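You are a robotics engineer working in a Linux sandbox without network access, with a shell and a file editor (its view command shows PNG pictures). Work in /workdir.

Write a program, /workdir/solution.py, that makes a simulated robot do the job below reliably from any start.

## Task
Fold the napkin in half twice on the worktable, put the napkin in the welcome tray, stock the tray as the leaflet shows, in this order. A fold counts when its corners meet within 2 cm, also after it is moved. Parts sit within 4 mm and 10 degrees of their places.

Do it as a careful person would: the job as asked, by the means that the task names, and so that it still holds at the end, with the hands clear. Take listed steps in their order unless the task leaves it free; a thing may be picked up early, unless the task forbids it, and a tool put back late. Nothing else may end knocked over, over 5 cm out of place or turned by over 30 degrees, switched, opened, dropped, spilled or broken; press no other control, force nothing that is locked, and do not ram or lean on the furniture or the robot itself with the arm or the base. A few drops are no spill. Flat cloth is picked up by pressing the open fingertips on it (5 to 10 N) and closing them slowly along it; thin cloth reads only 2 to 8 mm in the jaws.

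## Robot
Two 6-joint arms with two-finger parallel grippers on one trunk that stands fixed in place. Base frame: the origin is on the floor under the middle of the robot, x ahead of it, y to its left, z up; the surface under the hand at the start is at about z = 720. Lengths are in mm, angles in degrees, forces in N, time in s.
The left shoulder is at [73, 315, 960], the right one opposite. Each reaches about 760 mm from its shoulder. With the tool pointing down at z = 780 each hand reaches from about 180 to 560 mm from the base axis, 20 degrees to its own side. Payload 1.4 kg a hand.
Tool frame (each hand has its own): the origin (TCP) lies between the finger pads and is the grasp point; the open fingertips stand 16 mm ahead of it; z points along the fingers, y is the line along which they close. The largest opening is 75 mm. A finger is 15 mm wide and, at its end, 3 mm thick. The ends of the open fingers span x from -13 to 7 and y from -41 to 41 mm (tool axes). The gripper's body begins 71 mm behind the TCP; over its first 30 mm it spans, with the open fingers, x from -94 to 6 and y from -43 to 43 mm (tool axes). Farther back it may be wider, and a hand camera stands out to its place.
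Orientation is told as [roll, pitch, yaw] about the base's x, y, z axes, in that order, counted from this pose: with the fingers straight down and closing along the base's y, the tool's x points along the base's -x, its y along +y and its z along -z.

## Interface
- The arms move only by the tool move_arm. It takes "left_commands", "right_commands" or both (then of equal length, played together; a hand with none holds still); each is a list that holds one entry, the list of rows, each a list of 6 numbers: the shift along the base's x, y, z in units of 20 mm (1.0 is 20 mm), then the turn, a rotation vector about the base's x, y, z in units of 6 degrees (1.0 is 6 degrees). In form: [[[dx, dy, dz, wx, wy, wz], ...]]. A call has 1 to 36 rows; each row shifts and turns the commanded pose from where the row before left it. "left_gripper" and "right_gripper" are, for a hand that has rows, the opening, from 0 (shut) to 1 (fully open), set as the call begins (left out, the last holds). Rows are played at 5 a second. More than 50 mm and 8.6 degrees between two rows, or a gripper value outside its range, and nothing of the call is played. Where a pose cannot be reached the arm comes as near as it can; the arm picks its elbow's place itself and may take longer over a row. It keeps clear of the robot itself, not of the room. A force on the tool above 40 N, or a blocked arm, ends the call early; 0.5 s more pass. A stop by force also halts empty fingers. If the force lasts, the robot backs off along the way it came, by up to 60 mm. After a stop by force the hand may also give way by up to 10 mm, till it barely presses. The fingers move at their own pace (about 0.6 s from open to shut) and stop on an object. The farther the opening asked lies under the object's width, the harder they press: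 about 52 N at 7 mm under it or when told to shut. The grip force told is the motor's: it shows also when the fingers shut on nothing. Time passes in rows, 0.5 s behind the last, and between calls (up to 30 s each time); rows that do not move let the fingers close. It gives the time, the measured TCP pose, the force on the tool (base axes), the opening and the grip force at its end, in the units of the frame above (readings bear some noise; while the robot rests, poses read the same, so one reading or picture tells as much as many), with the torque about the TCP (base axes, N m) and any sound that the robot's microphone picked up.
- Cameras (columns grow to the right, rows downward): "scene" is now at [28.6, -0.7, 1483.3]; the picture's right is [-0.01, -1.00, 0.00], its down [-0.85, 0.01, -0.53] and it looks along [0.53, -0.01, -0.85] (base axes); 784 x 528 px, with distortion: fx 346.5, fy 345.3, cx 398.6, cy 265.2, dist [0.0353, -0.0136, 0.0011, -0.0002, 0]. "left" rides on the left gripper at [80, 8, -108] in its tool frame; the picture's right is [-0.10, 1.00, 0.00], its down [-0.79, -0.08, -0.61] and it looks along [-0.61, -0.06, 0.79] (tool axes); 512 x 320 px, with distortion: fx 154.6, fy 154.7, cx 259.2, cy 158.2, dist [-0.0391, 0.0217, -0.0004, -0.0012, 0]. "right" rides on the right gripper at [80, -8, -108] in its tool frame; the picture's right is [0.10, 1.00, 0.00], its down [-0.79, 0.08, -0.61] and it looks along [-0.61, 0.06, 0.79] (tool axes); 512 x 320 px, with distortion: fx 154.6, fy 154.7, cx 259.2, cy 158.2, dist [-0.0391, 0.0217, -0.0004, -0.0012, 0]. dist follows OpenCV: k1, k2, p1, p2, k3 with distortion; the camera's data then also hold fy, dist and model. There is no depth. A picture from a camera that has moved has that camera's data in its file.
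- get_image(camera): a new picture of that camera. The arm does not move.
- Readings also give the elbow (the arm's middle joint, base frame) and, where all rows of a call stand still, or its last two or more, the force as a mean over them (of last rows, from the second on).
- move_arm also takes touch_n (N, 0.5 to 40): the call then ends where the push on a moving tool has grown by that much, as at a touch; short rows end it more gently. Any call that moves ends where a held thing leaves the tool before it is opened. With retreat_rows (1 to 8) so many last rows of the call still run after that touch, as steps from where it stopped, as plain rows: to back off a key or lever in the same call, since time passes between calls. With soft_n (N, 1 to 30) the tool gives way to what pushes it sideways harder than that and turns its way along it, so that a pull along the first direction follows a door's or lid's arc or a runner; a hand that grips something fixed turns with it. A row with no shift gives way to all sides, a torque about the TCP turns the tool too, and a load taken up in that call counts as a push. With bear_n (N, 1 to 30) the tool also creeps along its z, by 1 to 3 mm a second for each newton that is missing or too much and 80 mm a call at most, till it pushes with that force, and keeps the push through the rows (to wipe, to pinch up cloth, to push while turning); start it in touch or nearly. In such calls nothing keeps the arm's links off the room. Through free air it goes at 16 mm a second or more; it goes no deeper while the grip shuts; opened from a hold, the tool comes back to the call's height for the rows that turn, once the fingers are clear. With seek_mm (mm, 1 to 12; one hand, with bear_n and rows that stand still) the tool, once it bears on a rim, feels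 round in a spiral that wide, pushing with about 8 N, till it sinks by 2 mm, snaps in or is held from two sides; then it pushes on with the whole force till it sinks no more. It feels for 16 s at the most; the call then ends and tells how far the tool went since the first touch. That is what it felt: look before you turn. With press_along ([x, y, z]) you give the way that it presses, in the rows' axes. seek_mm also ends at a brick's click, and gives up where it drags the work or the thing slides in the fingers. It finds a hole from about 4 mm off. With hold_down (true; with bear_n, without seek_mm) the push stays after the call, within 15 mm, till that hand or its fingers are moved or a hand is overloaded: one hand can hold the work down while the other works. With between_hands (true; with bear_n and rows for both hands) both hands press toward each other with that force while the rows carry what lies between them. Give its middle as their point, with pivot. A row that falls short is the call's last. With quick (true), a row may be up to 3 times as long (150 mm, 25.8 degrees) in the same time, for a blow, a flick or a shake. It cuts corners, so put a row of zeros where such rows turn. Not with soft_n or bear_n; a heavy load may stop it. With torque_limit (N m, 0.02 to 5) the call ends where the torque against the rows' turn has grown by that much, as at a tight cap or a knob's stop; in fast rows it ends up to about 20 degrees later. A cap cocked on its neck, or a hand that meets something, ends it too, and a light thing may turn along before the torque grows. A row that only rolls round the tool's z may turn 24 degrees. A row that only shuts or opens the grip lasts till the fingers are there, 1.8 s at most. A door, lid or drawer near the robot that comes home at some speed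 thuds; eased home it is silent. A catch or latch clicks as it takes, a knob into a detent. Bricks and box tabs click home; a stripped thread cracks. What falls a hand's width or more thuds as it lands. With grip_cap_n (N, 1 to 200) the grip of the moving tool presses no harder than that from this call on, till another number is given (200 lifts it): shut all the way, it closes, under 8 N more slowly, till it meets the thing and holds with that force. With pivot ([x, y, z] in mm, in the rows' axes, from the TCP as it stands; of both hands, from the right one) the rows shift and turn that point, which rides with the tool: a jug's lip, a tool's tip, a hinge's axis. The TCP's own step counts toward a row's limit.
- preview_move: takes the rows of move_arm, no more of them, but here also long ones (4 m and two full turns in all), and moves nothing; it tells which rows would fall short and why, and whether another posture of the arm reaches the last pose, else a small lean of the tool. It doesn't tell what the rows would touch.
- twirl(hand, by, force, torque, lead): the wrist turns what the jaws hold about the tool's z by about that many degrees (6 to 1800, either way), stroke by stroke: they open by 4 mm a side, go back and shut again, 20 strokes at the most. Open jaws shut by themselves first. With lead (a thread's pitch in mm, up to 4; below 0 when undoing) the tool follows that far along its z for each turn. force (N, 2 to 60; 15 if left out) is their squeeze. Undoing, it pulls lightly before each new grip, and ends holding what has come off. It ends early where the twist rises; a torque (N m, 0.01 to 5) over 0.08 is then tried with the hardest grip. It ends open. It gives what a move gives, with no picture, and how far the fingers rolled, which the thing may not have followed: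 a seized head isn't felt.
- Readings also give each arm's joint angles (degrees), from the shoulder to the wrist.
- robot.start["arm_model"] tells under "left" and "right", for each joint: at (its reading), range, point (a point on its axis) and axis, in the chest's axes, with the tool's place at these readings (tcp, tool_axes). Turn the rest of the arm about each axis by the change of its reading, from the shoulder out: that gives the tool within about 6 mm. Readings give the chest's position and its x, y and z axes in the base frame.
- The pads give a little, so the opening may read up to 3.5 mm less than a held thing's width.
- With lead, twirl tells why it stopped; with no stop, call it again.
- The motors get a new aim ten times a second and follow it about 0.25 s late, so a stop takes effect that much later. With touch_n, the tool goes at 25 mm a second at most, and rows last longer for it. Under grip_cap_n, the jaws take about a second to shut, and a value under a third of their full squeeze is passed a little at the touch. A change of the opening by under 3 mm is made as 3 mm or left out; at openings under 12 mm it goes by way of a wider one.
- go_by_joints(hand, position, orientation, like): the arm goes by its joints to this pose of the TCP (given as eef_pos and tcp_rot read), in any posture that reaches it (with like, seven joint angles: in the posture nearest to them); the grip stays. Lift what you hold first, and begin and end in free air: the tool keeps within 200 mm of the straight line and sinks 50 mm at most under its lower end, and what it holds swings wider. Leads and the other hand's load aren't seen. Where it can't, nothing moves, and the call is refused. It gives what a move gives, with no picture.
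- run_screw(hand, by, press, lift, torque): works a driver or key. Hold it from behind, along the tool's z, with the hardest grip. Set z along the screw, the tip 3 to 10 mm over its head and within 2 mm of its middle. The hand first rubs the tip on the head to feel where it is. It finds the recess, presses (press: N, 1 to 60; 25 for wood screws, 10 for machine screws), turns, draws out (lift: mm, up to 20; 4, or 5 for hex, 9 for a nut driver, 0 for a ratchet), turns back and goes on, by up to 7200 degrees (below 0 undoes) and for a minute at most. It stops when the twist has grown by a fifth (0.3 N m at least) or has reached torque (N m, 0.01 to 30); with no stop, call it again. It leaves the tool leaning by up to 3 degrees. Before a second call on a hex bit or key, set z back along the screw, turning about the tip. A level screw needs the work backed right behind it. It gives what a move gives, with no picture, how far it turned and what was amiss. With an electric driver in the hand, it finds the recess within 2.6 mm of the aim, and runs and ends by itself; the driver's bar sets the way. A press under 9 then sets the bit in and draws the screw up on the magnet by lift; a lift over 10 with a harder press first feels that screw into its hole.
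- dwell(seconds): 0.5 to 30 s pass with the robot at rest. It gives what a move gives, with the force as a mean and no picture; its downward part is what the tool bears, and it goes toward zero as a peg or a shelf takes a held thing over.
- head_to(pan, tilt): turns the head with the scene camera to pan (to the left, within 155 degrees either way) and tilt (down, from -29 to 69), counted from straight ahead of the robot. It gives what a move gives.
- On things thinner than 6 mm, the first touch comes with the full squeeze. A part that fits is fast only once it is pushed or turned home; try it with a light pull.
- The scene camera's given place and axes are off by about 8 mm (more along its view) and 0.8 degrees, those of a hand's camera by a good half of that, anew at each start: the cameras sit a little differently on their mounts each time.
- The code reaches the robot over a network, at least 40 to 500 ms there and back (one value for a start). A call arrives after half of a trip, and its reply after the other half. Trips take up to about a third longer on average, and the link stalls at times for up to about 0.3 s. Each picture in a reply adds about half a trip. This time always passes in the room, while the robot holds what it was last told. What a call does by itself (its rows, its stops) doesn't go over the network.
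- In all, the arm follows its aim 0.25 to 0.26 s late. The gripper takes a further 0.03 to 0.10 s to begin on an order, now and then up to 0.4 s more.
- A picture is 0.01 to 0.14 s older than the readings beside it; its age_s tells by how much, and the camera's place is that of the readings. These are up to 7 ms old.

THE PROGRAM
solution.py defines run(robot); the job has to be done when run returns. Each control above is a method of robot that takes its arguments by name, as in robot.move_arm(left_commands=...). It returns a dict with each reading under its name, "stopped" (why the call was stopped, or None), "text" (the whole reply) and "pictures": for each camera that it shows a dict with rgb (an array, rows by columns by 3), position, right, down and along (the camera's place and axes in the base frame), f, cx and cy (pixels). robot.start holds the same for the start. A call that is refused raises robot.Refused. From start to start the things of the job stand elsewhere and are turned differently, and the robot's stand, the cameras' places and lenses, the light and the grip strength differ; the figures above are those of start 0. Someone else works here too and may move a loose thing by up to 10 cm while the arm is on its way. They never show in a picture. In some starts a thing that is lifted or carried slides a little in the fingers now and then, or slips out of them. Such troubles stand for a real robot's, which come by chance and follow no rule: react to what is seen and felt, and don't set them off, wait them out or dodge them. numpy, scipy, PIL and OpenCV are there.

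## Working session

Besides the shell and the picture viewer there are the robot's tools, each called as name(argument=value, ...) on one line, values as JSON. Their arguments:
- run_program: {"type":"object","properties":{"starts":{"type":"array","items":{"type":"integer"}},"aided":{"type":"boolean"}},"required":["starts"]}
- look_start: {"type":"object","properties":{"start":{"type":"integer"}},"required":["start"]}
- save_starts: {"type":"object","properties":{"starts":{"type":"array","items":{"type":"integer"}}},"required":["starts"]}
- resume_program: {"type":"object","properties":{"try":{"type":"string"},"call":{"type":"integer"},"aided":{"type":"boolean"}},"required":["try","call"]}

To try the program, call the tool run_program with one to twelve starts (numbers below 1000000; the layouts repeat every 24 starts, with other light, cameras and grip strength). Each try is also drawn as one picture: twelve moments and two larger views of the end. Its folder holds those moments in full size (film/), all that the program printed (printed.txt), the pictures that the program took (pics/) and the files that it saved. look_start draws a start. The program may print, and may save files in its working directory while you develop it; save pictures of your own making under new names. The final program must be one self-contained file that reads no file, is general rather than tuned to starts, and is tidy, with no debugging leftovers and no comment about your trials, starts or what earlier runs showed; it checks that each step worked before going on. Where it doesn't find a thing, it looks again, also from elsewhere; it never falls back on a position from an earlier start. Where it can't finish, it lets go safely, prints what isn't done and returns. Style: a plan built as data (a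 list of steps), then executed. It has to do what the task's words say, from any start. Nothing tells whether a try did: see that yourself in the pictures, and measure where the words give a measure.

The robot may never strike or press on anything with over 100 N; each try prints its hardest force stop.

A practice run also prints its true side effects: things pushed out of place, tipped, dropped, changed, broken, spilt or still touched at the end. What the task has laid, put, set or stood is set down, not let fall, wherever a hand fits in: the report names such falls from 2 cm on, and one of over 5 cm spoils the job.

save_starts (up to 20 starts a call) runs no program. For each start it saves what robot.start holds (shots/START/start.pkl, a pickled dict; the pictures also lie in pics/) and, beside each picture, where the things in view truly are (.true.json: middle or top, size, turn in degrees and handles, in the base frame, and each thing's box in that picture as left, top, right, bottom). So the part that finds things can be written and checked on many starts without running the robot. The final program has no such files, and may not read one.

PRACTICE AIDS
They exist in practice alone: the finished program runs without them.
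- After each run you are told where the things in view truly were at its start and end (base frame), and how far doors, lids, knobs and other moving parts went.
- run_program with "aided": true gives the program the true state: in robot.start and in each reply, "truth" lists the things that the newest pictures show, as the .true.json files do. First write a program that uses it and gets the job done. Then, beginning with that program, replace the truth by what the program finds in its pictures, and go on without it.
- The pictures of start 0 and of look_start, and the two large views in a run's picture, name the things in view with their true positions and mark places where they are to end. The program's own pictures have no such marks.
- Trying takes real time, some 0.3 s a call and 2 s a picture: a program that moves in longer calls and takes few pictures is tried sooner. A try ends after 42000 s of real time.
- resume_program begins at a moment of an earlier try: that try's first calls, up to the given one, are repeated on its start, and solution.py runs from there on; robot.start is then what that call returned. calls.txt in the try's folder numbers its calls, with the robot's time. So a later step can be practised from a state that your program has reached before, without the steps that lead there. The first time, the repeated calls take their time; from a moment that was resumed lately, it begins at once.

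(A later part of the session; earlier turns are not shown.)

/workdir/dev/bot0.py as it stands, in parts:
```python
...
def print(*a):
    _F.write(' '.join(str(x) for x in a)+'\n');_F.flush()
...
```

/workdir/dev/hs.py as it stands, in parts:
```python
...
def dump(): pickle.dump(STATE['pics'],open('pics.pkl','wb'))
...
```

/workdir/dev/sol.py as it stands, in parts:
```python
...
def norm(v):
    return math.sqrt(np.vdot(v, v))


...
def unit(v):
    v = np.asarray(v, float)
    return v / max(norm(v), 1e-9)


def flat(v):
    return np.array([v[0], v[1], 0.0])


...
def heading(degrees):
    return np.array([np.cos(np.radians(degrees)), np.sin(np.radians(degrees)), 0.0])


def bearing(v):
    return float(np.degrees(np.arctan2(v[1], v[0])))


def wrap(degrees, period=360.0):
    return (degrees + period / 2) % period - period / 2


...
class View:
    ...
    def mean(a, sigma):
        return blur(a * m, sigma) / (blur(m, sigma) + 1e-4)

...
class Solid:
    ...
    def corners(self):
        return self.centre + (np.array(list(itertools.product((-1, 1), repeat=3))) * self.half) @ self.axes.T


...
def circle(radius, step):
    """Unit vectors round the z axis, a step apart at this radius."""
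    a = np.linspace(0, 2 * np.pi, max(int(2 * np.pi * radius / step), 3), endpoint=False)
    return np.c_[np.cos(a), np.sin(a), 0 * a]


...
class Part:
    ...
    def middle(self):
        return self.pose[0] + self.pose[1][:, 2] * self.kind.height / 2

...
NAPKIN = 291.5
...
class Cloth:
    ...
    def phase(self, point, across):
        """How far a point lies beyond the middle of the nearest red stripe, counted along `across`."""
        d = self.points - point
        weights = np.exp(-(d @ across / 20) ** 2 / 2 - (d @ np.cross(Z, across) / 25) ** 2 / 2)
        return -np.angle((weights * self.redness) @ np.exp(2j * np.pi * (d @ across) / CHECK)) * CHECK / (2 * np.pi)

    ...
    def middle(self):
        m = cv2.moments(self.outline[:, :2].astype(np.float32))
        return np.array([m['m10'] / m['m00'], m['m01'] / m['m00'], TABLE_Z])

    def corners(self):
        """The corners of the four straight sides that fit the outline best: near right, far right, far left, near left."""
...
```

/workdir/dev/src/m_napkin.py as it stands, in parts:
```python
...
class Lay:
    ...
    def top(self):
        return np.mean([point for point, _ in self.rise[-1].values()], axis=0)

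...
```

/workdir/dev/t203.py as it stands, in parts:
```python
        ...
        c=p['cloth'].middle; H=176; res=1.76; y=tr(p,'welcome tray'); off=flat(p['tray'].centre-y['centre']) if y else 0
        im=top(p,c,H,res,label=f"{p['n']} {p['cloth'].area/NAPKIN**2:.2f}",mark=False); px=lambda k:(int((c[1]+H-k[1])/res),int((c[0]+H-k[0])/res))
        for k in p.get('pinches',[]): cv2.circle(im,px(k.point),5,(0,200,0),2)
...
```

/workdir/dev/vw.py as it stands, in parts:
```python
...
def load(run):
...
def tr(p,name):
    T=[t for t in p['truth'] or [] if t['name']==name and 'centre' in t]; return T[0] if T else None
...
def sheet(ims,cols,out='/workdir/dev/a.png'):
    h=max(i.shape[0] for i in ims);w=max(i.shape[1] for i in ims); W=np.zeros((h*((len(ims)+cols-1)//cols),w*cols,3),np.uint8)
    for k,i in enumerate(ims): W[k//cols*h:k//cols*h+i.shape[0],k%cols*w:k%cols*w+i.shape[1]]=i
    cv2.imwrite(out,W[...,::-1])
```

```bash
cd /workdir/dev; cat > t207.py <<'E'
from vw import *
import collections
R=pickle.load(open('spreads.pkl','rb'))
def m(s):
    K=s['K']; return np.linalg.norm(np.roll(K,-1,0)-K,axis=1),np.linalg.norm(K[:,None]-s['outline'],axis=-1).min(1)
def cls(s):
    sd,bl=m(s); 
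    if s['area']<.74: return 'small'
    f=[]
    if min(sd[0],sd[2])<278.5: f.append('X' if max(sd[0],sd[2])<278.5 else 'x')
    if min(sd[1],sd[3])<278.5: f.append('Y' if max(sd[1],sd[3])<278.5 else 'y')
    if not f and max(bl)>10: f.append('bluntFar' if bl.argmax() in(1,2) else 'bluntNear')
    if not f and (s['area']<.94 or max(sd)>304.5): f.append('area')
    return ''.join(f) or 'OK'
T=collections.defaultdict(collections.Counter); U=collections.defaultdict(collections.Counter)
for seq in R:
    L=[j for j,s in enumerate(seq[:-1]) if s['pin'] and not s['pin'][0][1]]
    for j,k in zip(L,L[1:]):
        a,b,e=seq[j],seq[j+1],seq[k]
        if a['pin'][0][2] or not b['grips'] or len(a['pin'])<2 or a['area']<.55: continue
        away=np.mean(b['grips'],0)[0]>b['K'].mean(0)[0]; spin=abs(wrap(bearing(a['pin'][0][0]-a['pin'][1][0])-90))
        T[cls(a),'away' if away else 'toward',int(spin>45)][cls(e)]+=1
    for a,b in zip(seq,seq[1:]):
        if a['pin'] and a['pin'][0][1]: U[cls(a)][cls(b)]+=1
for W in(T,U):
  for k in sorted(W): print(k,sum(W[k].values()),dict(W[k].most_common(6)))
E
python t207.py | cut -c1-200 | tr -d "'"
```

```text
(OK, away, 0) 1 {OK: 1}
(X, away, 0) 15 {X: 5, Xy: 3, OK: 3, bluntFar: 2, bluntNear: 1, xY: 1}
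(X, away, 1) 2 {Y: 1, small: 1}
(X, toward, 0) 8 {X: 4, x: 3, OK: 1}
(X, toward, 1) 3 {X: 1, small: 1, Y: 1}
(XY, away, 0) 5 {XY: 3, OK: 1, xY: 1}
(XY, away, 1) 1 {xy: 1}
(XY, toward, 0) 4 {x: 1, small: 1, OK: 1, xY: 1}
(XY, toward, 1) 2 {small: 2}
(Xy, away, 0) 13 {OK: 3, bluntFar: 3, y: 2, xy: 1, X: 1, XY: 1}
(Xy, toward, 0) 15 {OK: 5, X: 4, Xy: 2, xy: 2, y: 1, x: 1}
(Xy, toward, 1) 4 {small: 1, X: 1, Xy: 1, XY: 1}
(Y, away, 0) 6 {Y: 2, xy: 1, xY: 1, y: 1, small: 1}
(Y, away, 1) 4 {Xy: 1, OK: 1, xY: 1, bluntNear: 1}
(Y, toward, 0) 9 {Y: 5, xY: 2, XY: 2}
(bluntFar, away, 0) 4 {bluntFar: 3, OK: 1}
(bluntFar, toward, 0) 11 {x: 4, xy: 3, X: 2, Xy: 2}
(bluntFar, toward, 1) 1 {Xy: 1}
(bluntNear, away, 0) 1 {OK: 1}
(bluntNear, toward, 0) 1 {OK: 1}
(small, away, 0) 32 {small: 12, xY: 9, Xy: 3, y: 3, XY: 2, xy: 1}
(small, away, 1) 19 {OK: 5, small: 5, xY: 2, y: 2, xy: 2, x: 1}
(small, toward, 0) 55 {OK: 28, small: 16, x: 4, y: 2, xY: 1, Y: 1}
(small, toward, 1) 20 {small: 10, x: 3, xY: 2, XY: 1, Xy: 1, y: 1}
(x, away, 0) 22 {OK: 9, xy: 3, Xy: 2, x: 2, bluntFar: 2, y: 1}
(x, away, 1) 1 {OK: 1}
(x, toward, 0) 16 {OK: 7, x: 4, X: 2, bluntFar: 2, y: 1}
(x, toward, 1) 5 {x: 3, OK: 1, y: 1}
(xY, away, 0) 8 {Y: 5, xY: 3}
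(xY, away, 1) 3 {x: 1, OK: 1, Y: 1}
(xY, toward, 0) 10 {small: 4, xY: 3, Y: 1, xy: 1, XY: 1}
(xY, toward, 1) 6 {Xy: 2, X: 2, small: 2}
(xy, away, 0) 11 {xy: 3, y: 3, Xy: 2, OK: 2, x: 1}
(xy, away, 1) 4 {xY: 1, y: 1, Xy: 1, xy: 1}
(xy, toward, 0) 17 {OK: 8, x: 3, xy: 2, XY: 1, Xy: 1, small: 1}
(xy, toward, 1) 7 {OK: 3, X: 2, small: 2}
(y, away, 0) 8 {y: 4, OK: 2, bluntFar: 1, Y: 1}
(y, toward, 0) 10 {OK: 3, x: 2, xy: 1, y: 1, XY: 1, Y: 1}
(y, toward, 1) 4 {xy: 2, XY: 1, x: 1}
OK 58 {OK: 54, y: 2, xy: 1, x: 1}
X 67 {X: 47, x: 8, Xy: 8, OK: 3, xy: 1}
XY 34 {XY: 8, xY: 8, X: 5, Y: 4, Xy: 3, xy: 2}
Xy 112 {X: 28, x: 24, Xy: 22, xy: 14, OK: 12, y: 5}
Y 65 {Y: 33, xY: 19, y: 7, small: 5, XY: 1}
area 2 {OK: 2}
bluntFar 29 {bluntFar: 22, OK: 7}
bluntNear 8 {bluntNear: 5, xy: 1, OK: 1, bluntFar: 1}
x 149 {x: 85, OK: 37, xy: 14, bluntFar: 7, Xy: 3, small: 1}
xY 72 {xY: 31, Y: 24, small: 5, OK: 4, XY: 3, y: 3}
xy 145 {xy: 41, x: 34, OK: 26, y: 22, Xy: 7, bluntFar: 7}
y 71 {OK: 28, y: 26, bluntFar: 5, x: 3, xy: 3, bluntNear: 3}
```

```bash
cd /workdir/dev; cat > t208.py <<'E'
from vw import *
import re
R=[]
for d in sorted(sum([glob.glob(f'../runs/{r}_*') for r in ('095','114','119','122','125','127','128','130')],[])):
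    try: P=load(d.split('/')[-1])
    except Exception as e: continue
    S=[i for i,p in enumerate(P) if p.get('seen') and tr(p,'napkin')]
    for i,j in zip(S,S[1:]):
        a,b=P[i],P[j]
        if not(a.get('pinches') and len(a['pinches'])==2 and a['pinches'][0].exact and a['cloth'].area>.85*NAPKIN**2 and b['cloth'].area<.6*NAPKIN**2): continue
        y=tr(a,'welcome tray'); off=flat(a['tray'].centre-y['centre']) if y else 0
        A=np.array(tr(a,'napkin')['own_corners'],float)+off; m=A.mean(0); o=[int(((A-m)@[x,y,0]).argmax()) for x,y in((-1,-1),(1,-1),(1,1),(-1,1))]
        A=A[o]; C=np.array(tr(b,'napkin')['own_corners'],float)[o]; u=unit(flat(C[2]+C[3]-C[0]-C[1])); v=np.cross(u,Z)
        K=a['cloth'].corners(); away=np.mean(a['grips'],0)[0]>m[0]
        for side,(n,f) in((-1,(0,1)),(1,(3,2))):
            pin=sorted(a['pinches'],key=lambda k:-side*k.point[1])[0]
            M=[p for p in P[i:j] if p['tag']=='stripes' and p['what']=='press' and norm(p['pinch'].point-pin.point)<5]
            if not M: continue
            w=unit(K[f]-K[n]); sg=np.sign(heading(pin.yaw+90)[0])
            R.append(dict(run=d.split('/')[-1],n=a['n'],side=side,short=(C[f]-C[n])@v,shear=(C[f]-C[n])@u,miss=M[-1]['miss']*sg,away=away,lean=pin.lean,L=norm(flat(A[f]-A[n])),Lk=norm(K[f]-K[n]),
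              snap=(pin.point-(K[f]+K[n])/2)@w,zf=A[f][2]-721,zn=A[n][2]-721,roll=np.degrees(M[-1]['pose'][1][2,1])*sg,x=pin.point[0],ph=np.sign(a['cloth'].phase(pin.point,w)),
              diag=norm(K[0]-K[2])-norm(K[1]-K[3]),trap=norm(K[1]-K[2])-norm(K[0]-K[3]),rot=bearing(K[1]+K[2]-K[0]-K[3]),z=C[n][2]-C[f][2],dy=b['cloth'].middle[1]-a['cloth'].middle[1],near=[t for t in a['truth'] if t['name']=='worktable'][0]['top'][0]-400))
pickle.dump(R,open('fold1.pkl','wb'))
E
python t208.py; cat > t209.py <<'E'
import pickle,numpy as np
R=pickle.load(open('fold1.pkl','rb')); D={k:np.array([r[k] for r in R]) for k in R[0]}; ok=abs(D['short'])<40; D={k:v[ok] for k,v in D.items()}
for s in(-1,1):
  for aw in(0,1):
    k=(D['side']==s)&(D['away']==aw); print(s,'away',aw,k.sum(),'short',np.histogram(D['short'][k],np.arange(-22,27,4))[0],D['short'][k].mean().round(1),D['short'][k].std().round(1),'shear',D['shear'][k].mean().round(1),D['shear'][k].std().round(1),'z',D['z'][k].mean().round(1))
D['strap']=D['side']*D['trap']
for t in('short','shear'):
  print(t,{k:round(float(np.corrcoef(D[k].astype(float),D[t])[0,1]),2) for k in D if k not in('run',t)})
for r in sorted({x[:3] for x in D['run']}):
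  k=np.array([x[:3]==r for x in D['run']]); print(r,k.sum(),[D['short'][k&(D['side']==s)].mean().round(1) for s in(-1,1)],D['short'][k].std().round(1),D['miss'][k].std().round(1),D['shear'][k].std().round(1))
E
python t209.py | sed 's/np.float64//g'
```

```text
-1 away 0 69 short [ 0  0  0  0 13 27 12  5  5  1  2  2] 2.7 8.0 shear -1.6 5.5 z 5.9
-1 away 1 35 short [ 0  1  1  0  4 13  9  6  1  0  0  0] 1.8 5.1 shear -1.3 7.4 z 3.3
1 away 0 70 short [ 1  0  1  0  7 23 20  5 10  3  0  0] 3.4 6.0 shear 1.8 5.2 z 3.0
1 away 1 35 short [ 0  0  1  0  4  9 11  5  2  2  0  0] 3.9 7.7 shear 1.1 6.2 z 4.2
short {'n': -0.11, 'side': 0.08, 'shear': 0.13, 'miss': -0.04, 'away': -0.02, 'lean': 0.24, 'L': -0.15, 'Lk': 0.13, 'snap': 0.15, 'zf': -0.03, 'zn': -0.19, 'roll': -0.19, 'x': 0.16, 'ph': 0.09, 'diag': 0.09, 'trap': -0.07, 'rot': 0.04, 'z': -0.24, 'dy': 0.03, 'near': 0.15, 'strap': 0.09}
shear {'n': -0.21, 'side': 0.25, 'short': 0.13, 'miss': 0.06, 'away': -0.02, 'lean': 0.05, 'L': -0.03, 'Lk': -0.04, 'snap': 0.02, 'zf': -0.05, 'zn': -0.04, 'roll': -0.12, 'x': -0.0, 'ph': 0.04, 'diag': 0.45, 'trap': 0.0, 'rot': -0.21, 'z': -0.08, 'dy': 0.18, 'near': 0.04, 'strap': 0.09}
095 20 [(5.0), (2.6)] 3.5 0.7 3.7
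114 64 [(1.8), (2.5)] 8.5 0.8 6.8
119 23 [(5.3), (6.7)] 8.1 0.9 5.8
122 32 [(3.4), (3.0)] 6.5 1.3 6.6
125 20 [(1.9), (3.3)] 3.7 1.5 4.4
127 18 [(0.7), (2.1)] 4.4 1.8 3.7
128 16 [(1.2), (4.6)] 3.9 1.5 5.1
130 16 [(-0.6), (6.6)] 8.2 1.4 6.7
```

```bash
cd /workdir/dev; nproc; sed -n '150,192p' ../runs/130_start1147/calls.txt | cut -c1-110; grep -E "^\[1(5[4-9]|[6-9][0-9]) " ../runs/130_start1147/log.txt | cut -c1-80; sed -n '/^class Worker/,$p' src/k_hands.py
```

```text
2
150 352.3 s move_arm
151 354.0 s move_arm
152 355.5 s move_arm
153 360.7 s move_arm
154 360.8 s get_image
155 368.9 s move_arm
156 369.1 s get_image
157 369.4 s get_image
158 371.2 s move_arm
159 372.4 s move_arm
160 373.6 s move_arm
161 375.3 s move_arm
162 377.1 s move_arm
163 379.7 s move_arm
164 382.3 s move_arm
165 384.1 s move_arm
166 385.4 s move_arm
167 391.1 s move_arm
168 391.3 s get_image
169 399.6 s move_arm
170 399.7 s get_image
171 400.0 s get_image
172 401.9 s move_arm
173 403.1 s move_arm
174 404.9 s move_arm
175 406.8 s move_arm
176 409.2 s move_arm
177 411.8 s move_arm
178 413.6 s move_arm
179 415.0 s move_arm
180 420.6 s move_arm
181 420.7 s get_image
182 429.0 s move_arm
183 429.0 s get_image
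184 429.3 s get_image
185 431.4 s move_arm
186 432.5 s move_arm
187 433.8 s move_arm
188 435.0 s move_arm
189 436.6 s move_arm
190 438.4 s move_arm
191 440.9 s move_arm
192 443.3 s move_arm
[154 361s 562r] OBSERVE cpu 1.7 tray [-0.3  0.8] 0.3 [537.0, -367.0] 11.0 heart 
[154 361s 562r] CLOTH area 0.89 sides [270. 275. 262. 296.] blunt [7. 0. 2. 5.] 
[154 361s 562r] PLAN 4 [('l', array([595., 134., 720.]), 27, 30), ('r', array([ 
[156 369s 568r]   look left fit 0.76 innov [ 1.5 -3.5 -5.1] [ 0.5 -0.6  0.2] res
[157 369s 568r]   look right fit 0.93 innov [-0.3 -0.2 -0.2] [-0.  -0.1  0. ] re
[168 391s 603r] OBSERVE cpu 1.9 tray [-0.3  0.8] 0.3 [537.0, -367.0] 11.0 heart 
[168 391s 603r] CLOTH area 0.89 sides [269. 276. 260. 294.] blunt [7. 1. 1. 1.] 
[168 391s 604r] PLAN 4 [('l', array([383., 142., 720.]), -48, 0), ('r', array([5
[170 400s 609r]   look left fit 0.82 innov [-0.2  0.7 -1.4] [-0.2 -0.2 -0.1] res
[171 400s 610r]   look right fit 0.83 innov [ 1.3  3.7 -0.1] [-0.2  0.1 -0.6] re
[181 421s 643r] OBSERVE cpu 1.9 tray [-0.4  0.8] 0.3 [537.0, -367.0] 11.0 heart 
[181 421s 643r] CLOTH area 0.92 sides [273. 292. 264. 291.] blunt [5. 4. 0. 3.] 
[181 421s 643r] PLAN 4 [('l', array([607., 136., 720.]), 27, 35), ('r', array([ 
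[183 429s 649r]   look left fit 0.80 innov [ 1.3 -7.   1.6] [1.1 0.6 1.2] resid 
[184 429s 649r]   look right fit 0.94 innov [-0.6 -0.2  0.3] [ 0.   0.  -0.1] re
[196 453s 692r] OBSERVE cpu 2.0 tray [-0.2  0.8] 0.3 [537.0, -367.0] 11.0 heart 
[196 453s 692r] CLOTH area 0.90 sides [270. 282. 260. 290.] blunt [7. 1. 2. 0.] 
[197 453s 695r] OBSERVE cpu 1.8 tray [-0.5  0.8] 0.3 [537.0, -367.0] 11.0 heart 
[197 453s 695r] CLOTH area 0.90 sides [270. 282. 260. 290.] blunt [6. 1. 2. 0.] 
[197 453s 696r] PLAN 4 [('l', array([392., 151., 720.]), -49, 0), ('r', array([ 
[199 463s 701r]   look left fit 0.81 innov [ 0.3  0.3 -0.3] [ 0.1  0.  -0. ] res
class Worker:
    """The robot at its table: pictures, and ways through the room."""

    def __init__(self, robot):
        self.body = Body(robot)
        self.left, self.right = self.arms = self.body.arms
        self.head = self.table = self.tray = self.board = self.leaflet = self.cloth = None
        self.wanted, self.loose, self.seated, self.kept_free = [], [], {}, []

    @property
    def parts(self):
        return self.loose + [Part(kind, Tray.seat(self.tray.rack, pocket)) for pocket, kind in self.seated.items()]

    def things(self, but=None):
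        return [solid for thing in [self.tray, self.board, self.leaflet] + self.parts if thing is not but for solid in thing.solids()]

    def solids(self, but=None):
        return furniture(self.table) + self.things(but) if self.tray else []

    def floor(self, points):
        return np.maximum(self.board.floor(points), self.tray.floor(points))

    def covered(self, eye):
        """The cells of the map that the large things hide from a point."""
        return grow(hidden(eye, self.table, [self.tray.hull] + self.board.solids() + self.leaflet.solids()), 3)

    def other(self, arm):
        return self.right if arm is self.left else self.left

    def room(self, arm, q, opening):
        """How far an arm is from the things around it, and all of it but the fingers from the table."""
        middles, radii = arm.shape(q, opening)
        return min(clearance((middles, radii), self.solids()), (middles[:, 2] - radii)[2 * len(FINGER):].min() - TABLE_Z)

    def leaned(self, arm, point, R, margin=7.0, least=-30, room=-1e3, opening=30.0):
        """The pose with the nib at a point, leaned outward from `R` as little as reach and room allow."""
        axis = np.cross(unit(flat(point) - arm.chain.base), Z)
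        for lean in sorted(range(least, 90, 5), key=abs):
            pose = by_nib(point, turn(np.radians(lean) * axis) @ R)
            q = arm.joints(pose, margin=margin)
            if q is not None and (room < 0 or self.room(arm, q, opening) > room):
                return pose
        raise Trouble(f'the {arm.name} hand cannot reach {point.round()}')

    @staticmethod
    def gap(poses, opening):
        """How far hands at these poses are from each other."""
        shapes = [arm.shape(arm.joints(pose, margin=1), opening) for arm, pose in poses.items()]
        return gap_between(*shapes) if len(shapes) > 1 else np.inf

    def raised(self, arm, pose, by):
        for margin, room in ((5.0, 10.0), (3.0, -1e3)):
            with contextlib.suppress(Trouble):
                return self.leaned(arm, nib_of(pose) + by * Z, pose[1], margin, room=room)
        q = arm.joints(pose, -5)
        return arm.to_true(arm.chain.pose(arm.chain.nearest(arm.to_read(shifted(pose, by * Z)), arm.q if q is None else q)))

    def tracks_apart(self, tracks):
        """Whether the arms keep clear of each other when they follow these tracks together."""
        shapes = []
        for arm in self.arms:
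            track = tracks.get(arm, np.array([arm.q, arm.q]))
            marks = arm.effort(track, 40)
            shapes.append([arm.shape(q, arm.opening) for q in resampled(track, marks, np.linspace(0, marks[-1], 16))])
        gaps = [gap_between(*two) for two in zip(*shapes)]
        return min(gaps) > min(ARM_GAP + 12, gaps[0], gaps[-1]) - 4

    def way_over(self, arm, goal, aside):
        """A joint track to a pose, over everything that stands on the table, that comes in from `aside` mm to the arm's side."""
        ends = [arm.pose, goal] + [self.leaned(arm, nib_of(goal) + aside * arm.side * Y, goal[1], 3.0)] * (aside > 0)
        for extra in (0, 40, 80, 130, 180):
            start, end, *beside = [self.raised(arm, pose, max(TRAVEL_Z + extra - nib_of(pose)[2], 0)) for pose in ends]
            over = arm.along_joints(*[arm.joints(pose, margin=1) for pose in (start, *beside, end)])
            if min(clearance(arm.shape(q, FULL_OPENING), self.solids()) for q in over[min(2, len(over) - 1)::2]) > 12:
                break
        down = [arm.joints(blend(end, goal, t), margin=1) for t in (0.5, 1)]
        return arm.along_joints(*over[1:], *[q for q in down if q is not None])

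    def part_hands(self):
        """Moves the hands apart, one at a time, where they block each other."""
        for arm, attempt in itertools.product(self.arms, range(3)):
            other, moves = self.other(arm), []
            for way in map(unit, itertools.product((-1, 0, 1), (0, arm.side), (0, 1))):
                pose = shifted(arm.pose, 35 * way)
                q = arm.joints(pose)
                if q is not None and way.any() and clearance(arm.shape(q, arm.opening), self.solids()) > 3:
                    moves.append((gap_between(arm.shape(q, arm.opening), other.shape(other.q, other.opening)), q))
            for _, q in sorted(moves, key=lambda move: -move[0])[:5]:
                if not self.body.play({arm: arm.along_joints(q)}, pace=15):
                    break

    def travel(self, goals, grips=None):
        try:
            self.go_over(goals, grips)
        except Trouble:
            self.part_hands()
            self.go_over(goals, grips)

    def go_over(self, goals, grips):
        """Takes hands to poses by their joints."""
        low = [arm for arm in goals if nib_of(arm.pose)[2] < TRAVEL_Z - 15]
        if low:
            self.body.move({arm: [self.raised(arm, arm.pose, TRAVEL_Z - nib_of(arm.pose)[2])] for arm in low}, rest=0)
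        for aside in (0, 80, 160):
            tracks = {arm: self.way_over(arm, goal, aside) for arm, goal in goals.items()}
            if self.tracks_apart(tracks):
                return self.body.follow(tracks, pace=40, grips=grips)
            for a, b in itertools.permutations(goals, 2):
                if self.tracks_apart({a: tracks[a]}) and self.tracks_apart({a: tracks[a][[-1, -1]], b: tracks[b]}):
                    for arm in (a, b):
                        self.body.follow({arm: tracks[arm]}, pace=40, grips=grips)
                    return None
        self.body.move({arm: [self.leaned(arm, nib_of(arm.pose) + 120 * arm.side * Y, arm.pose[1], 3.0)] for arm in goals})
        self.body.follow({arm: self.way_over(arm, goal, 160) for arm, goal in goals.items()}, pace=40, grips=grips)

    @staticmethod
    def parking(*arms):
        """The goals that take hands out of the head's view of the table."""
        goals = {arm: (np.array([150, arm.side * 555, 1000.0]), tool(arm.side * 70, 10)) for arm in arms}
        return {arm: goal for arm, goal in goals.items() if norm(goal[0] - arm.pose[0]) > 40}

    def park(self):
        if self.parking(*self.arms):
            self.travel(self.parking(*self.arms))

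    def overview(self):
        return self.body.picture('scene').placed(self.head.p, self.head.R)

    def look(self, arm):
        return self.body.look(arm, self.table, self.covered(arm.view_from(arm.pose, arm.camera).p))

    def glance(self, arm):
        """A hand's picture as seen from where the hand is believed to be."""
        return arm.view_from(arm.pose, self.body.picture(arm.name))

    def survey(self, *kinds):
        """Maps the table, finds the things on it, and lets the arms learn where they truly are."""
        self.wanted = list(kinds)
        self.park()
        for (pan, tilt), slack in itertools.product(HEAD_POSES, (80, 50, 120)):
            try:
                self.body.call('head_to', pan=pan, tilt=tilt)
                self.head, middle = level_on_table(self.body.picture('scene'), slack)
                self.table = TableMap(middle)
                self.table.add(self.head, self.table.known)
                self.find_large_things(self.head)
                break
            except Trouble as trouble:
                complaint = trouble
        else:
            raise complaint
        self.table.known &= ~self.covered(self.head.p)
        self.observe()
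        middle = self.cloth.middle if self.cloth else np.r_[self.table.low[0] + 200, 0, 0]
        for back, aside, heights, yaw in ((90, 135, [900], 25), (40, 135, [890], -10), (100, 125, [800, 840, 890], -20)):
            goals = {}
            for arm, z in itertools.product(self.arms, heights):
                if arm not in goals or self.room(arm, arm.joints(goals[arm]), FULL_OPENING) < 25:
                    goals[arm] = self.leaned(arm, at_height(middle + [-back, arm.side * aside, 0], z), tool(-arm.side * yaw))
            self.travel(goals)
            for arm in self.arms:
                self.look(arm)

    def find_large_things(self, view):
        behind = np.any([np.zeros(view.rgb.shape[:2], bool)] + [part.pixels(view) for part in self.parts], axis=0)
        leaflet = Leaflet.find(Votes(view, self.table), self.table, self.leaflet, behind)
        votes = Votes(view, self.table, ignored=silhouette(view, leaflet.solids()))
        self.leaflet, self.board, self.tray = leaflet, Board.find(votes, self.table, self.board, behind), Tray.find(votes, self.table, self.tray, behind)

    def observe(self):
        """Parks the hands and brings what is known of the things up to date with a head picture."""
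        self.park()
        view = self.overview()
        self.find_large_things(view)
        self.table.add(view, self.covered(view.p))
        self.cloth = self.cloth_in(view)
        ignored = grow(silhouette(view, self.leaflet.solids()), 1)
        for part in self.parts[len(self.loose):]:
            ignored |= grow(part.pixels(view), 1)
        if self.cloth:
            ignored |= grow(cv2.fillPoly(np.zeros(ignored.shape, np.uint8), [np.round(view.project(self.cloth.outline)).astype(np.int32)], 1), 2)
        felt, known = grow(silhouette(view, self.board.solids()), 1), self.loose
        for mask in (ignored | silhouette(view, [self.tray.hull]), ignored):
            self.loose = find_parts(Votes(view, self.table, 22, mask, felt), self.table, self.floor, self.wanted, known)
            if self.cloth and self.tray.hull.distance(self.cloth.middle) > 0 or all(part.score > SURE / 2 for part in self.loose):
                break
        self.cloth = self.cloth_in(view)

    def cloth_in(self, view):
        ignored = grow(hidden(view.p, self.table, self.things(self.tray)), 1)
        cloth = find_cloth(view, self.table, ignored, TABLE_Z + 3)
        return find_cloth(view, self.table, ignored, BED_Z + 3) if cloth and self.tray.hull.distance(cloth.middle + Z) < 0 else cloth
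```

```bash
cd /workdir/dev; sed -n '/def unfold_packet/,/^$/p' src_old18/m_napkin.py; cat > t210.py <<'E'
from vw import *
ims=[]; N=5
for d in sorted(glob.glob('../runs/114_*')):
    P=load(d.split('/')[-1]); S=[p for p in P if p.get('seen') and p.get('pinches') and p['pinches'][0].slide is None]
    for j,p in enumerate(S):
      if p['layers']==4 and S[j-1]['layers']==2 and len(S)>j+N+1 and p['pinches'][0].opening>10:
       for p in S[j:j+N]:
        c=p['cloth'].middle; H=190; res=2.; y=tr(p,'welcome tray'); off=flat(p['tray'].centre-y['centre']) if y else 0
        im=top(p,c,H,res,label=f"{p['n']} {p['cloth'].area/NAPKIN**2:.2f}",mark=False); px=lambda k:(int((c[1]+H-k[1])/res),int((c[0]+H-k[0])/res))
        for k in p.get('pinches',[]): cv2.circle(im,px(k.point),5,(0,200,0),2)
        for i,k in enumerate(tr(p,'napkin')['own_corners']): q=px(k+off); cv2.circle(im,q,3,(0,0,255),-1); cv2.putText(im,f'{i}',(q[0]+4,q[1]),0,.45,(0,0,255),1)
        ims.append(im)
print(len(ims)); sheet(ims[:70],10)
E
python t210.py
```

```text
    def unfold_packet(self, cloth):
        """Takes the upper layer near its corners and hangs the napkin from there."""
        corners = self.in_order(cloth)
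        stack, closed = corners[self.open_corner], corners[3 - self.open_corner]
        along = unit(closed - stack)
        inward = unit(corners[1] - corners[0] + corners[2] - corners[3])
        wishes = [Pinch(stack + 22 * along + 32 * inward, bearing(along), 36), Pinch(closed - 12 * along + 32 * inward, bearing(along), 44)]
        if self.tray.hull.distance(cloth.middle) > 60:
            yield from self.drawn_out(dict(zip(self.arms, sorted(wishes, key=lambda wish: -wish.point[1]))), 1, 20)
        for by, arm in itertools.product((46, 60, 75, 100), sorted(self.arms, key=lambda arm: -arm.side * cloth.middle[1])):
            point = self.inside_corners(cloth, by)
            yield from self.drawn_aslant(arm, Pinch(at_height(point, min(self.tray.floor(point), BED_Z) + 3), 0, 34))

90
```

View /workdir/dev/a.png

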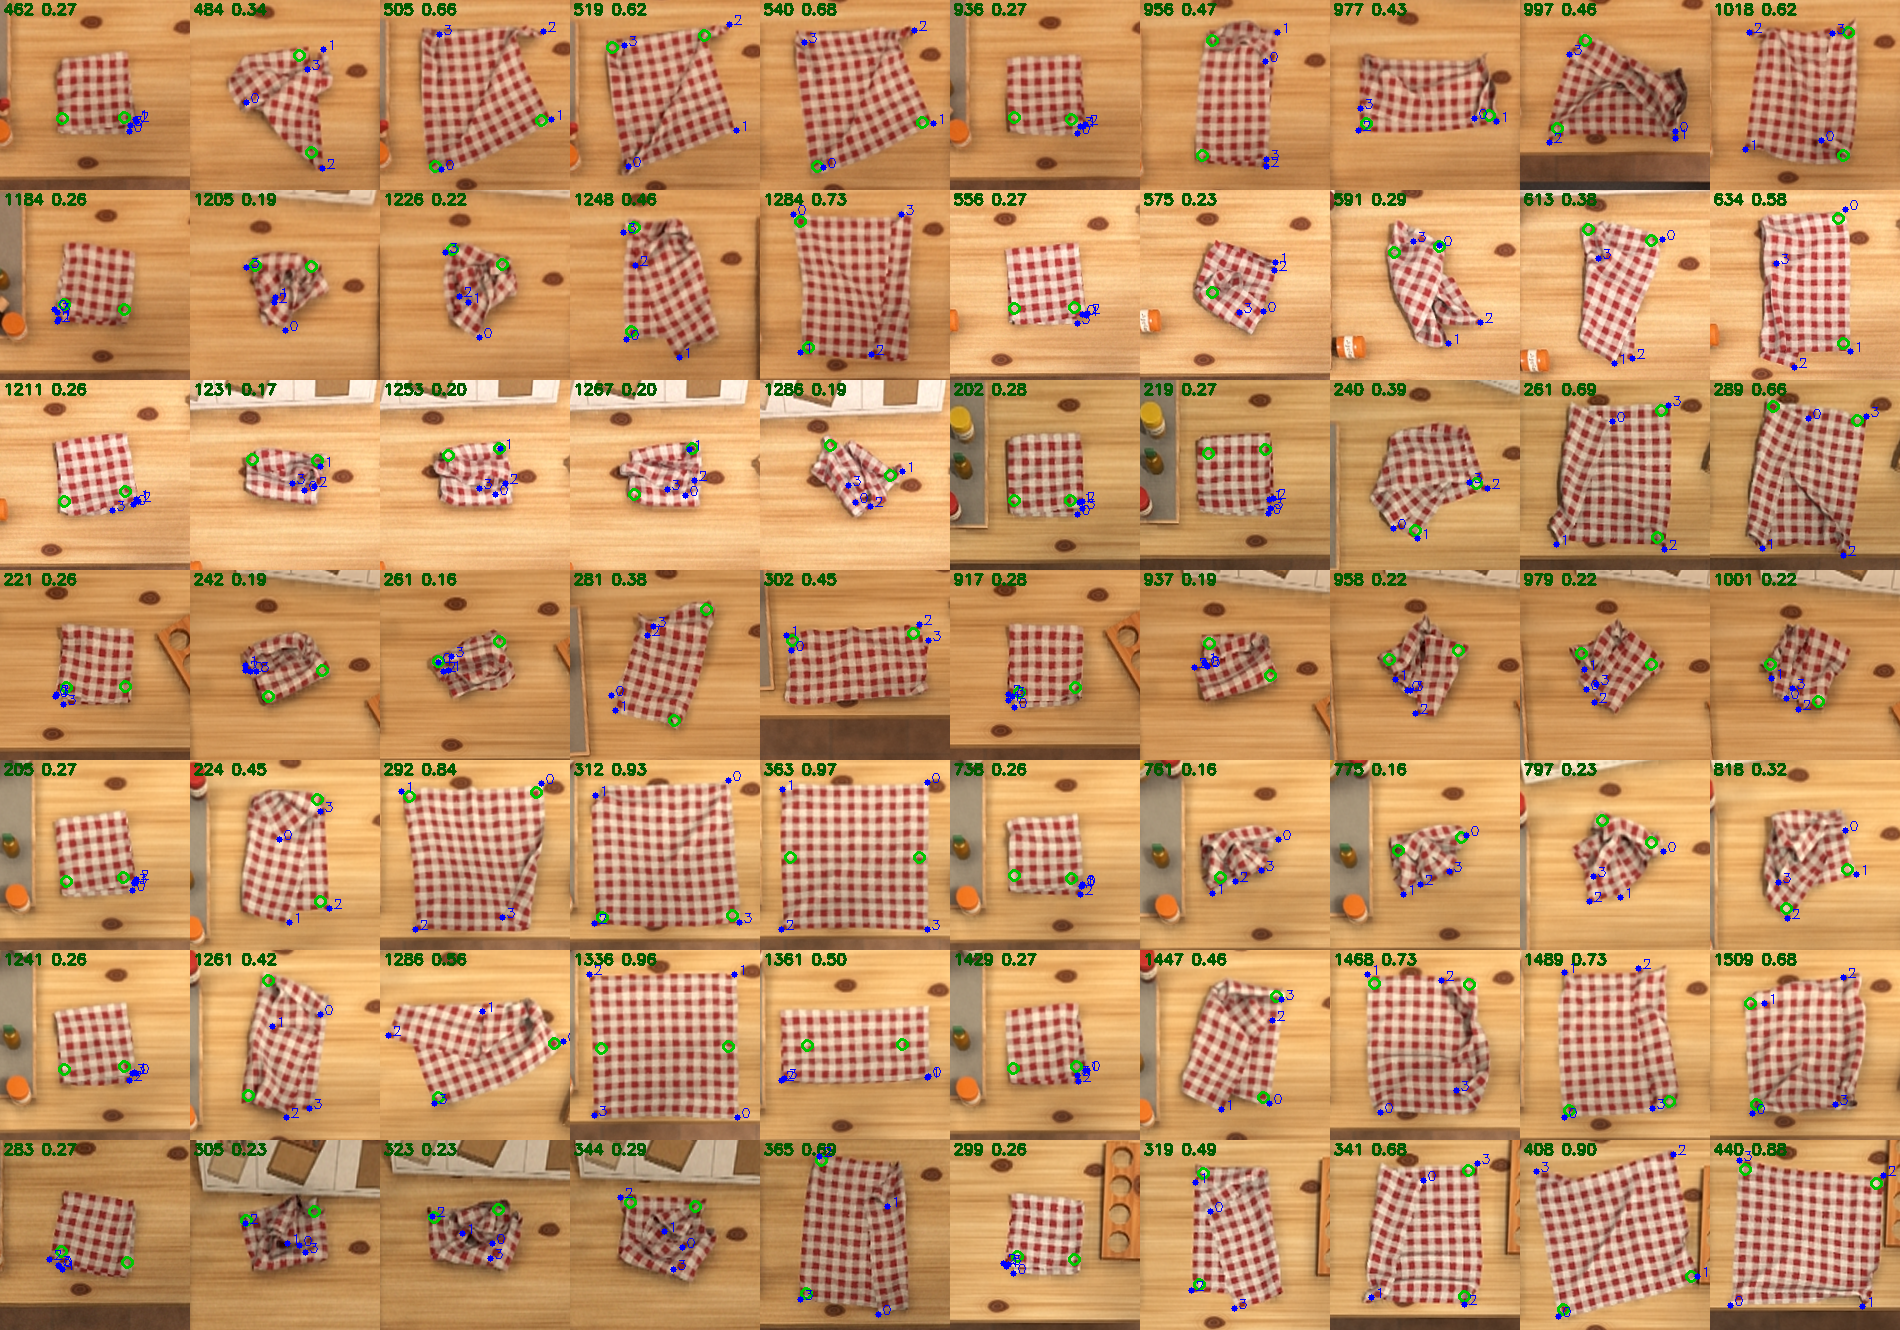

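```bash
cd /workdir/dev; sed -e "s/glob.glob('..\/runs\/114_\*')/sum([glob.glob(f'..\/runs\/{r}_*') for r in (119,122,125,127)],[])/; s/len(S)>j+N+1/len(S)>j+N-1 and len(p['pinches'])==1 and p['pinches'][0].opening==34/; s/ims\[:70\]/ims[:40]/" t210.py > t211.py; python t211.py 2>&1 | tail -1; for d in ../runs/114_*; do grep -A14 "DID fold_again False" $d/log.txt | grep -E "lifted|shut" | head -3; done | cut -c1-100 | head
```

```text
15
```

View /workdir/dev/a.png

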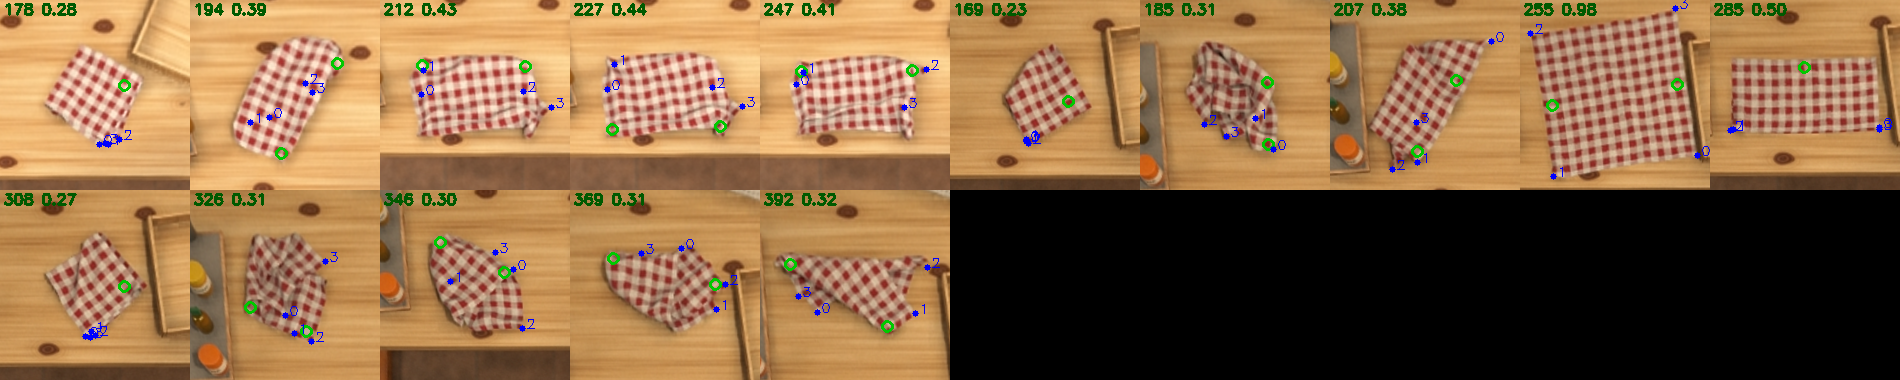

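```bash
cd /workdir/dev; cat > t212.py <<'E'
exec(open('t207.py').read().split("T=coll")[0])
D=[];E=[]
for seq in R:
    L=[j for j,s in enumerate(seq[:-1]) if s['pin'] and not s['pin'][0][1]]
    for j,k in zip(L,L[1:]):
        Q=[s for s in seq[j+1:k] if s['pin']]; ok=cls(seq[k])=='OK'
        for i,s in enumerate(Q):
            sd,bl=m(s); D.append((i,ok,s['area'],min(sd),min(max(sd[0],sd[2]),max(sd[1],sd[3])),max(sd[1],sd[3]),min(sd[1],sd[3]),max(bl),len(Q)-i))
D=np.array(D,float)
for i in(0,1,2,3):
  S=D[D[:,0]==i]; print('pull',i,len(S),S[:,1].mean().round(2))
  for c,name,bins in((2,'area',[.7,.8,.84,.88,.92,.96,1.1]),(3,'min',[0,230,245,255,265,272,279,400]),(4,'both',[0,245,255,265,272,279,400]),(6,'ymin',[0,245,255,265,272,279,400]),(7,'blunt',[0,7,10,14,18,30])):
    print('  ',name,*[f"{lo}:{int(S[k,1].sum())}/{k.sum()}" for lo,hi in zip(bins,bins[1:]) for k in[(S[:,c]>=lo)&(S[:,c]<hi)]])
E
python t212.py
```

```text
pull 0 324 0.32
   area 0.7:2/63 0.8:4/52 0.84:11/58 0.88:47/92 0.92:31/49 0.96:9/10
   min 0:2/63 230:6/49 245:5/42 255:22/79 265:40/55 272:26/33 279:3/3
   both 0:1/10 245:1/14 255:2/43 265:10/53 272:24/60 279:66/144
   ymin 0:4/56 245:2/23 255:14/56 265:32/68 272:36/72 279:16/49
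   blunt 0:16/47 7:37/89 10:36/110 14:7/49 18:8/29
pull 1 292 0.36
   area 0.7:0/27 0.8:1/34 0.84:3/34 0.88:8/48 0.92:56/99 0.96:36/50
   min 0:0/33 230:4/29 245:0/26 255:2/42 265:13/41 272:37/58 279:48/63
   both 0:0/6 245:0/11 255:0/40 265:0/24 272:8/25 279:96/186
   ymin 0:3/29 245:0/15 255:2/20 265:7/30 272:22/51 279:70/147
   blunt 0:58/139 7:32/68 10:8/48 14:5/29 18:1/8
pull 2 105 0.09
   area 0.7:0/2 0.8:0/13 0.84:0/22 0.88:0/25 0.92:7/30 0.96:2/13
   min 0:0/18 230:0/17 245:0/9 255:0/17 265:1/21 272:7/13 279:1/10
   both 0:0/1 245:0/3 255:0/12 265:0/12 272:0/17 279:9/60
   ymin 0:0/14 245:0/4 255:0/8 265:0/9 272:2/10 279:7/60
   blunt 0:5/48 7:2/17 10:1/14 14:1/23 18:0/3
pull 3 15 0.0
   area 0.7:0/0 0.8:0/1 0.84:0/2 0.88:0/1 0.92:0/8 0.96:0/3
   min 0:0/2 230:0/0 245:0/2 255:0/2 265:0/4 272:0/4 279:0/1
   both 0:0/0 245:0/0 255:0/0 265:0/1 272:0/4 279:0/10
   ymin 0:0/1 245:0/1 255:0/2 265:0/2 272:0/3 279:0/6
   blunt 0:0/8 7:0/2 10:0/3 14:0/2 18:0/0
```

```bash
cd /workdir/dev; cp -r src src_old23; diff <(sed -n '/def press(/,/def holds_cloth/p' src_old18/m_napkin.py) /dev/null | sed -n '12,60p' | cut -c3-200; head -22 src/a_geometry.py | grep import; grep -n "handlings\|HANDLINGS" src/*.py | cut -c1-120
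```

```text
            HOOK('miss', 'hover', arm, pinches[arm], miss)
            correct(arm, arm.pose[0], miss)
            self.hover({arm: poses[arm]}, abs(miss) > 4)
        arms = list(pinches)
        for allowed in (1.2, 1.5, 1.8, 2.4, np.inf):
            hovered = {arm: arm.pose[0] for arm in arms}
            down = {arm: [(poses[arm][0] - 2 * Z, turn(-np.radians(pinches[arm].cant) * Y) @ poses[arm][1])] for arm in arms}
            self.body.move(down, pace=8, rest=3, pressing=True,
                           push={arm: -pinches[arm].press * (Z + 0.6 * flat(poses[arm][1][:, 2])) for arm in arms})
            misses = {arm: self.off_border(arm, pinches[arm]) for arm in arms if pinches[arm].exact}
            for arm, miss in misses.items():
                HOOK('miss', 'press', arm, pinches[arm], miss)
            arms = [arm for arm, miss in misses.items() if abs(miss) > allowed]
            if not arms:
                break
            for arm in arms:
                correct(arm, hovered[arm], misses[arm])
            self.body.move({arm: [shifted(arm.pose, 12 * Z)] for arm in arms}, pace=8)
            self.hover({arm: poses[arm] for arm in arms})
        return poses

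    def pinch(self, pinches, lift=25.0):
        """Presses open fingertips on the cloth, shuts them and lifts. A light press takes the upper layer, a firm one all."""
        poses, like = self.press(pinches), next(iter(pinches.values()))
        HOOK('pressed', poses)
        for _ in range(2):
            if not self.body.grip({arm: 0 for arm in poses}, rows=int(4 + max(arm.opening for arm in poses) / 6), grip_cap_n=like.squeeze)['stopped']:
                break
        HOOK('shut')
        self.body.move({arm: [self.raised(arm, pose, lift)] for arm, pose in poses.items()}, pace=15)
        HOOK('lifted')
        self.check_held(poses)

    @staticmethod
    def holds_cloth(arm):
import cmath
import contextlib
import copy
import functools
import itertools
import math
from dataclasses import dataclass, field, replace
import cv2
import numpy as np
from scipy import ndimage
from scipy.optimize import least_squares, minimize
from scipy.spatial.transform import Rotation
src/m_napkin.py:9:MOST_HANDLINGS = 110
src/m_napkin.py:69:    handlings = 0
src/m_napkin.py:331:        self.handlings += 1
src/m_napkin.py:370:        return max(self.handlings - 20, 0) / 10
src/m_napkin.py:486:        while self.handlings < MOST_HANDLINGS:
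src/m_napkin.py:494:                self.handlings += 1
src/m_napkin.py:699:        self.handlings += 1
src/m_napkin.py:793:        self.handlings += 1
src/z_job.py:25:                self.handlings += 1
src/z_job.py:45:                if self.handlings >= MOST_HANDLINGS:
```

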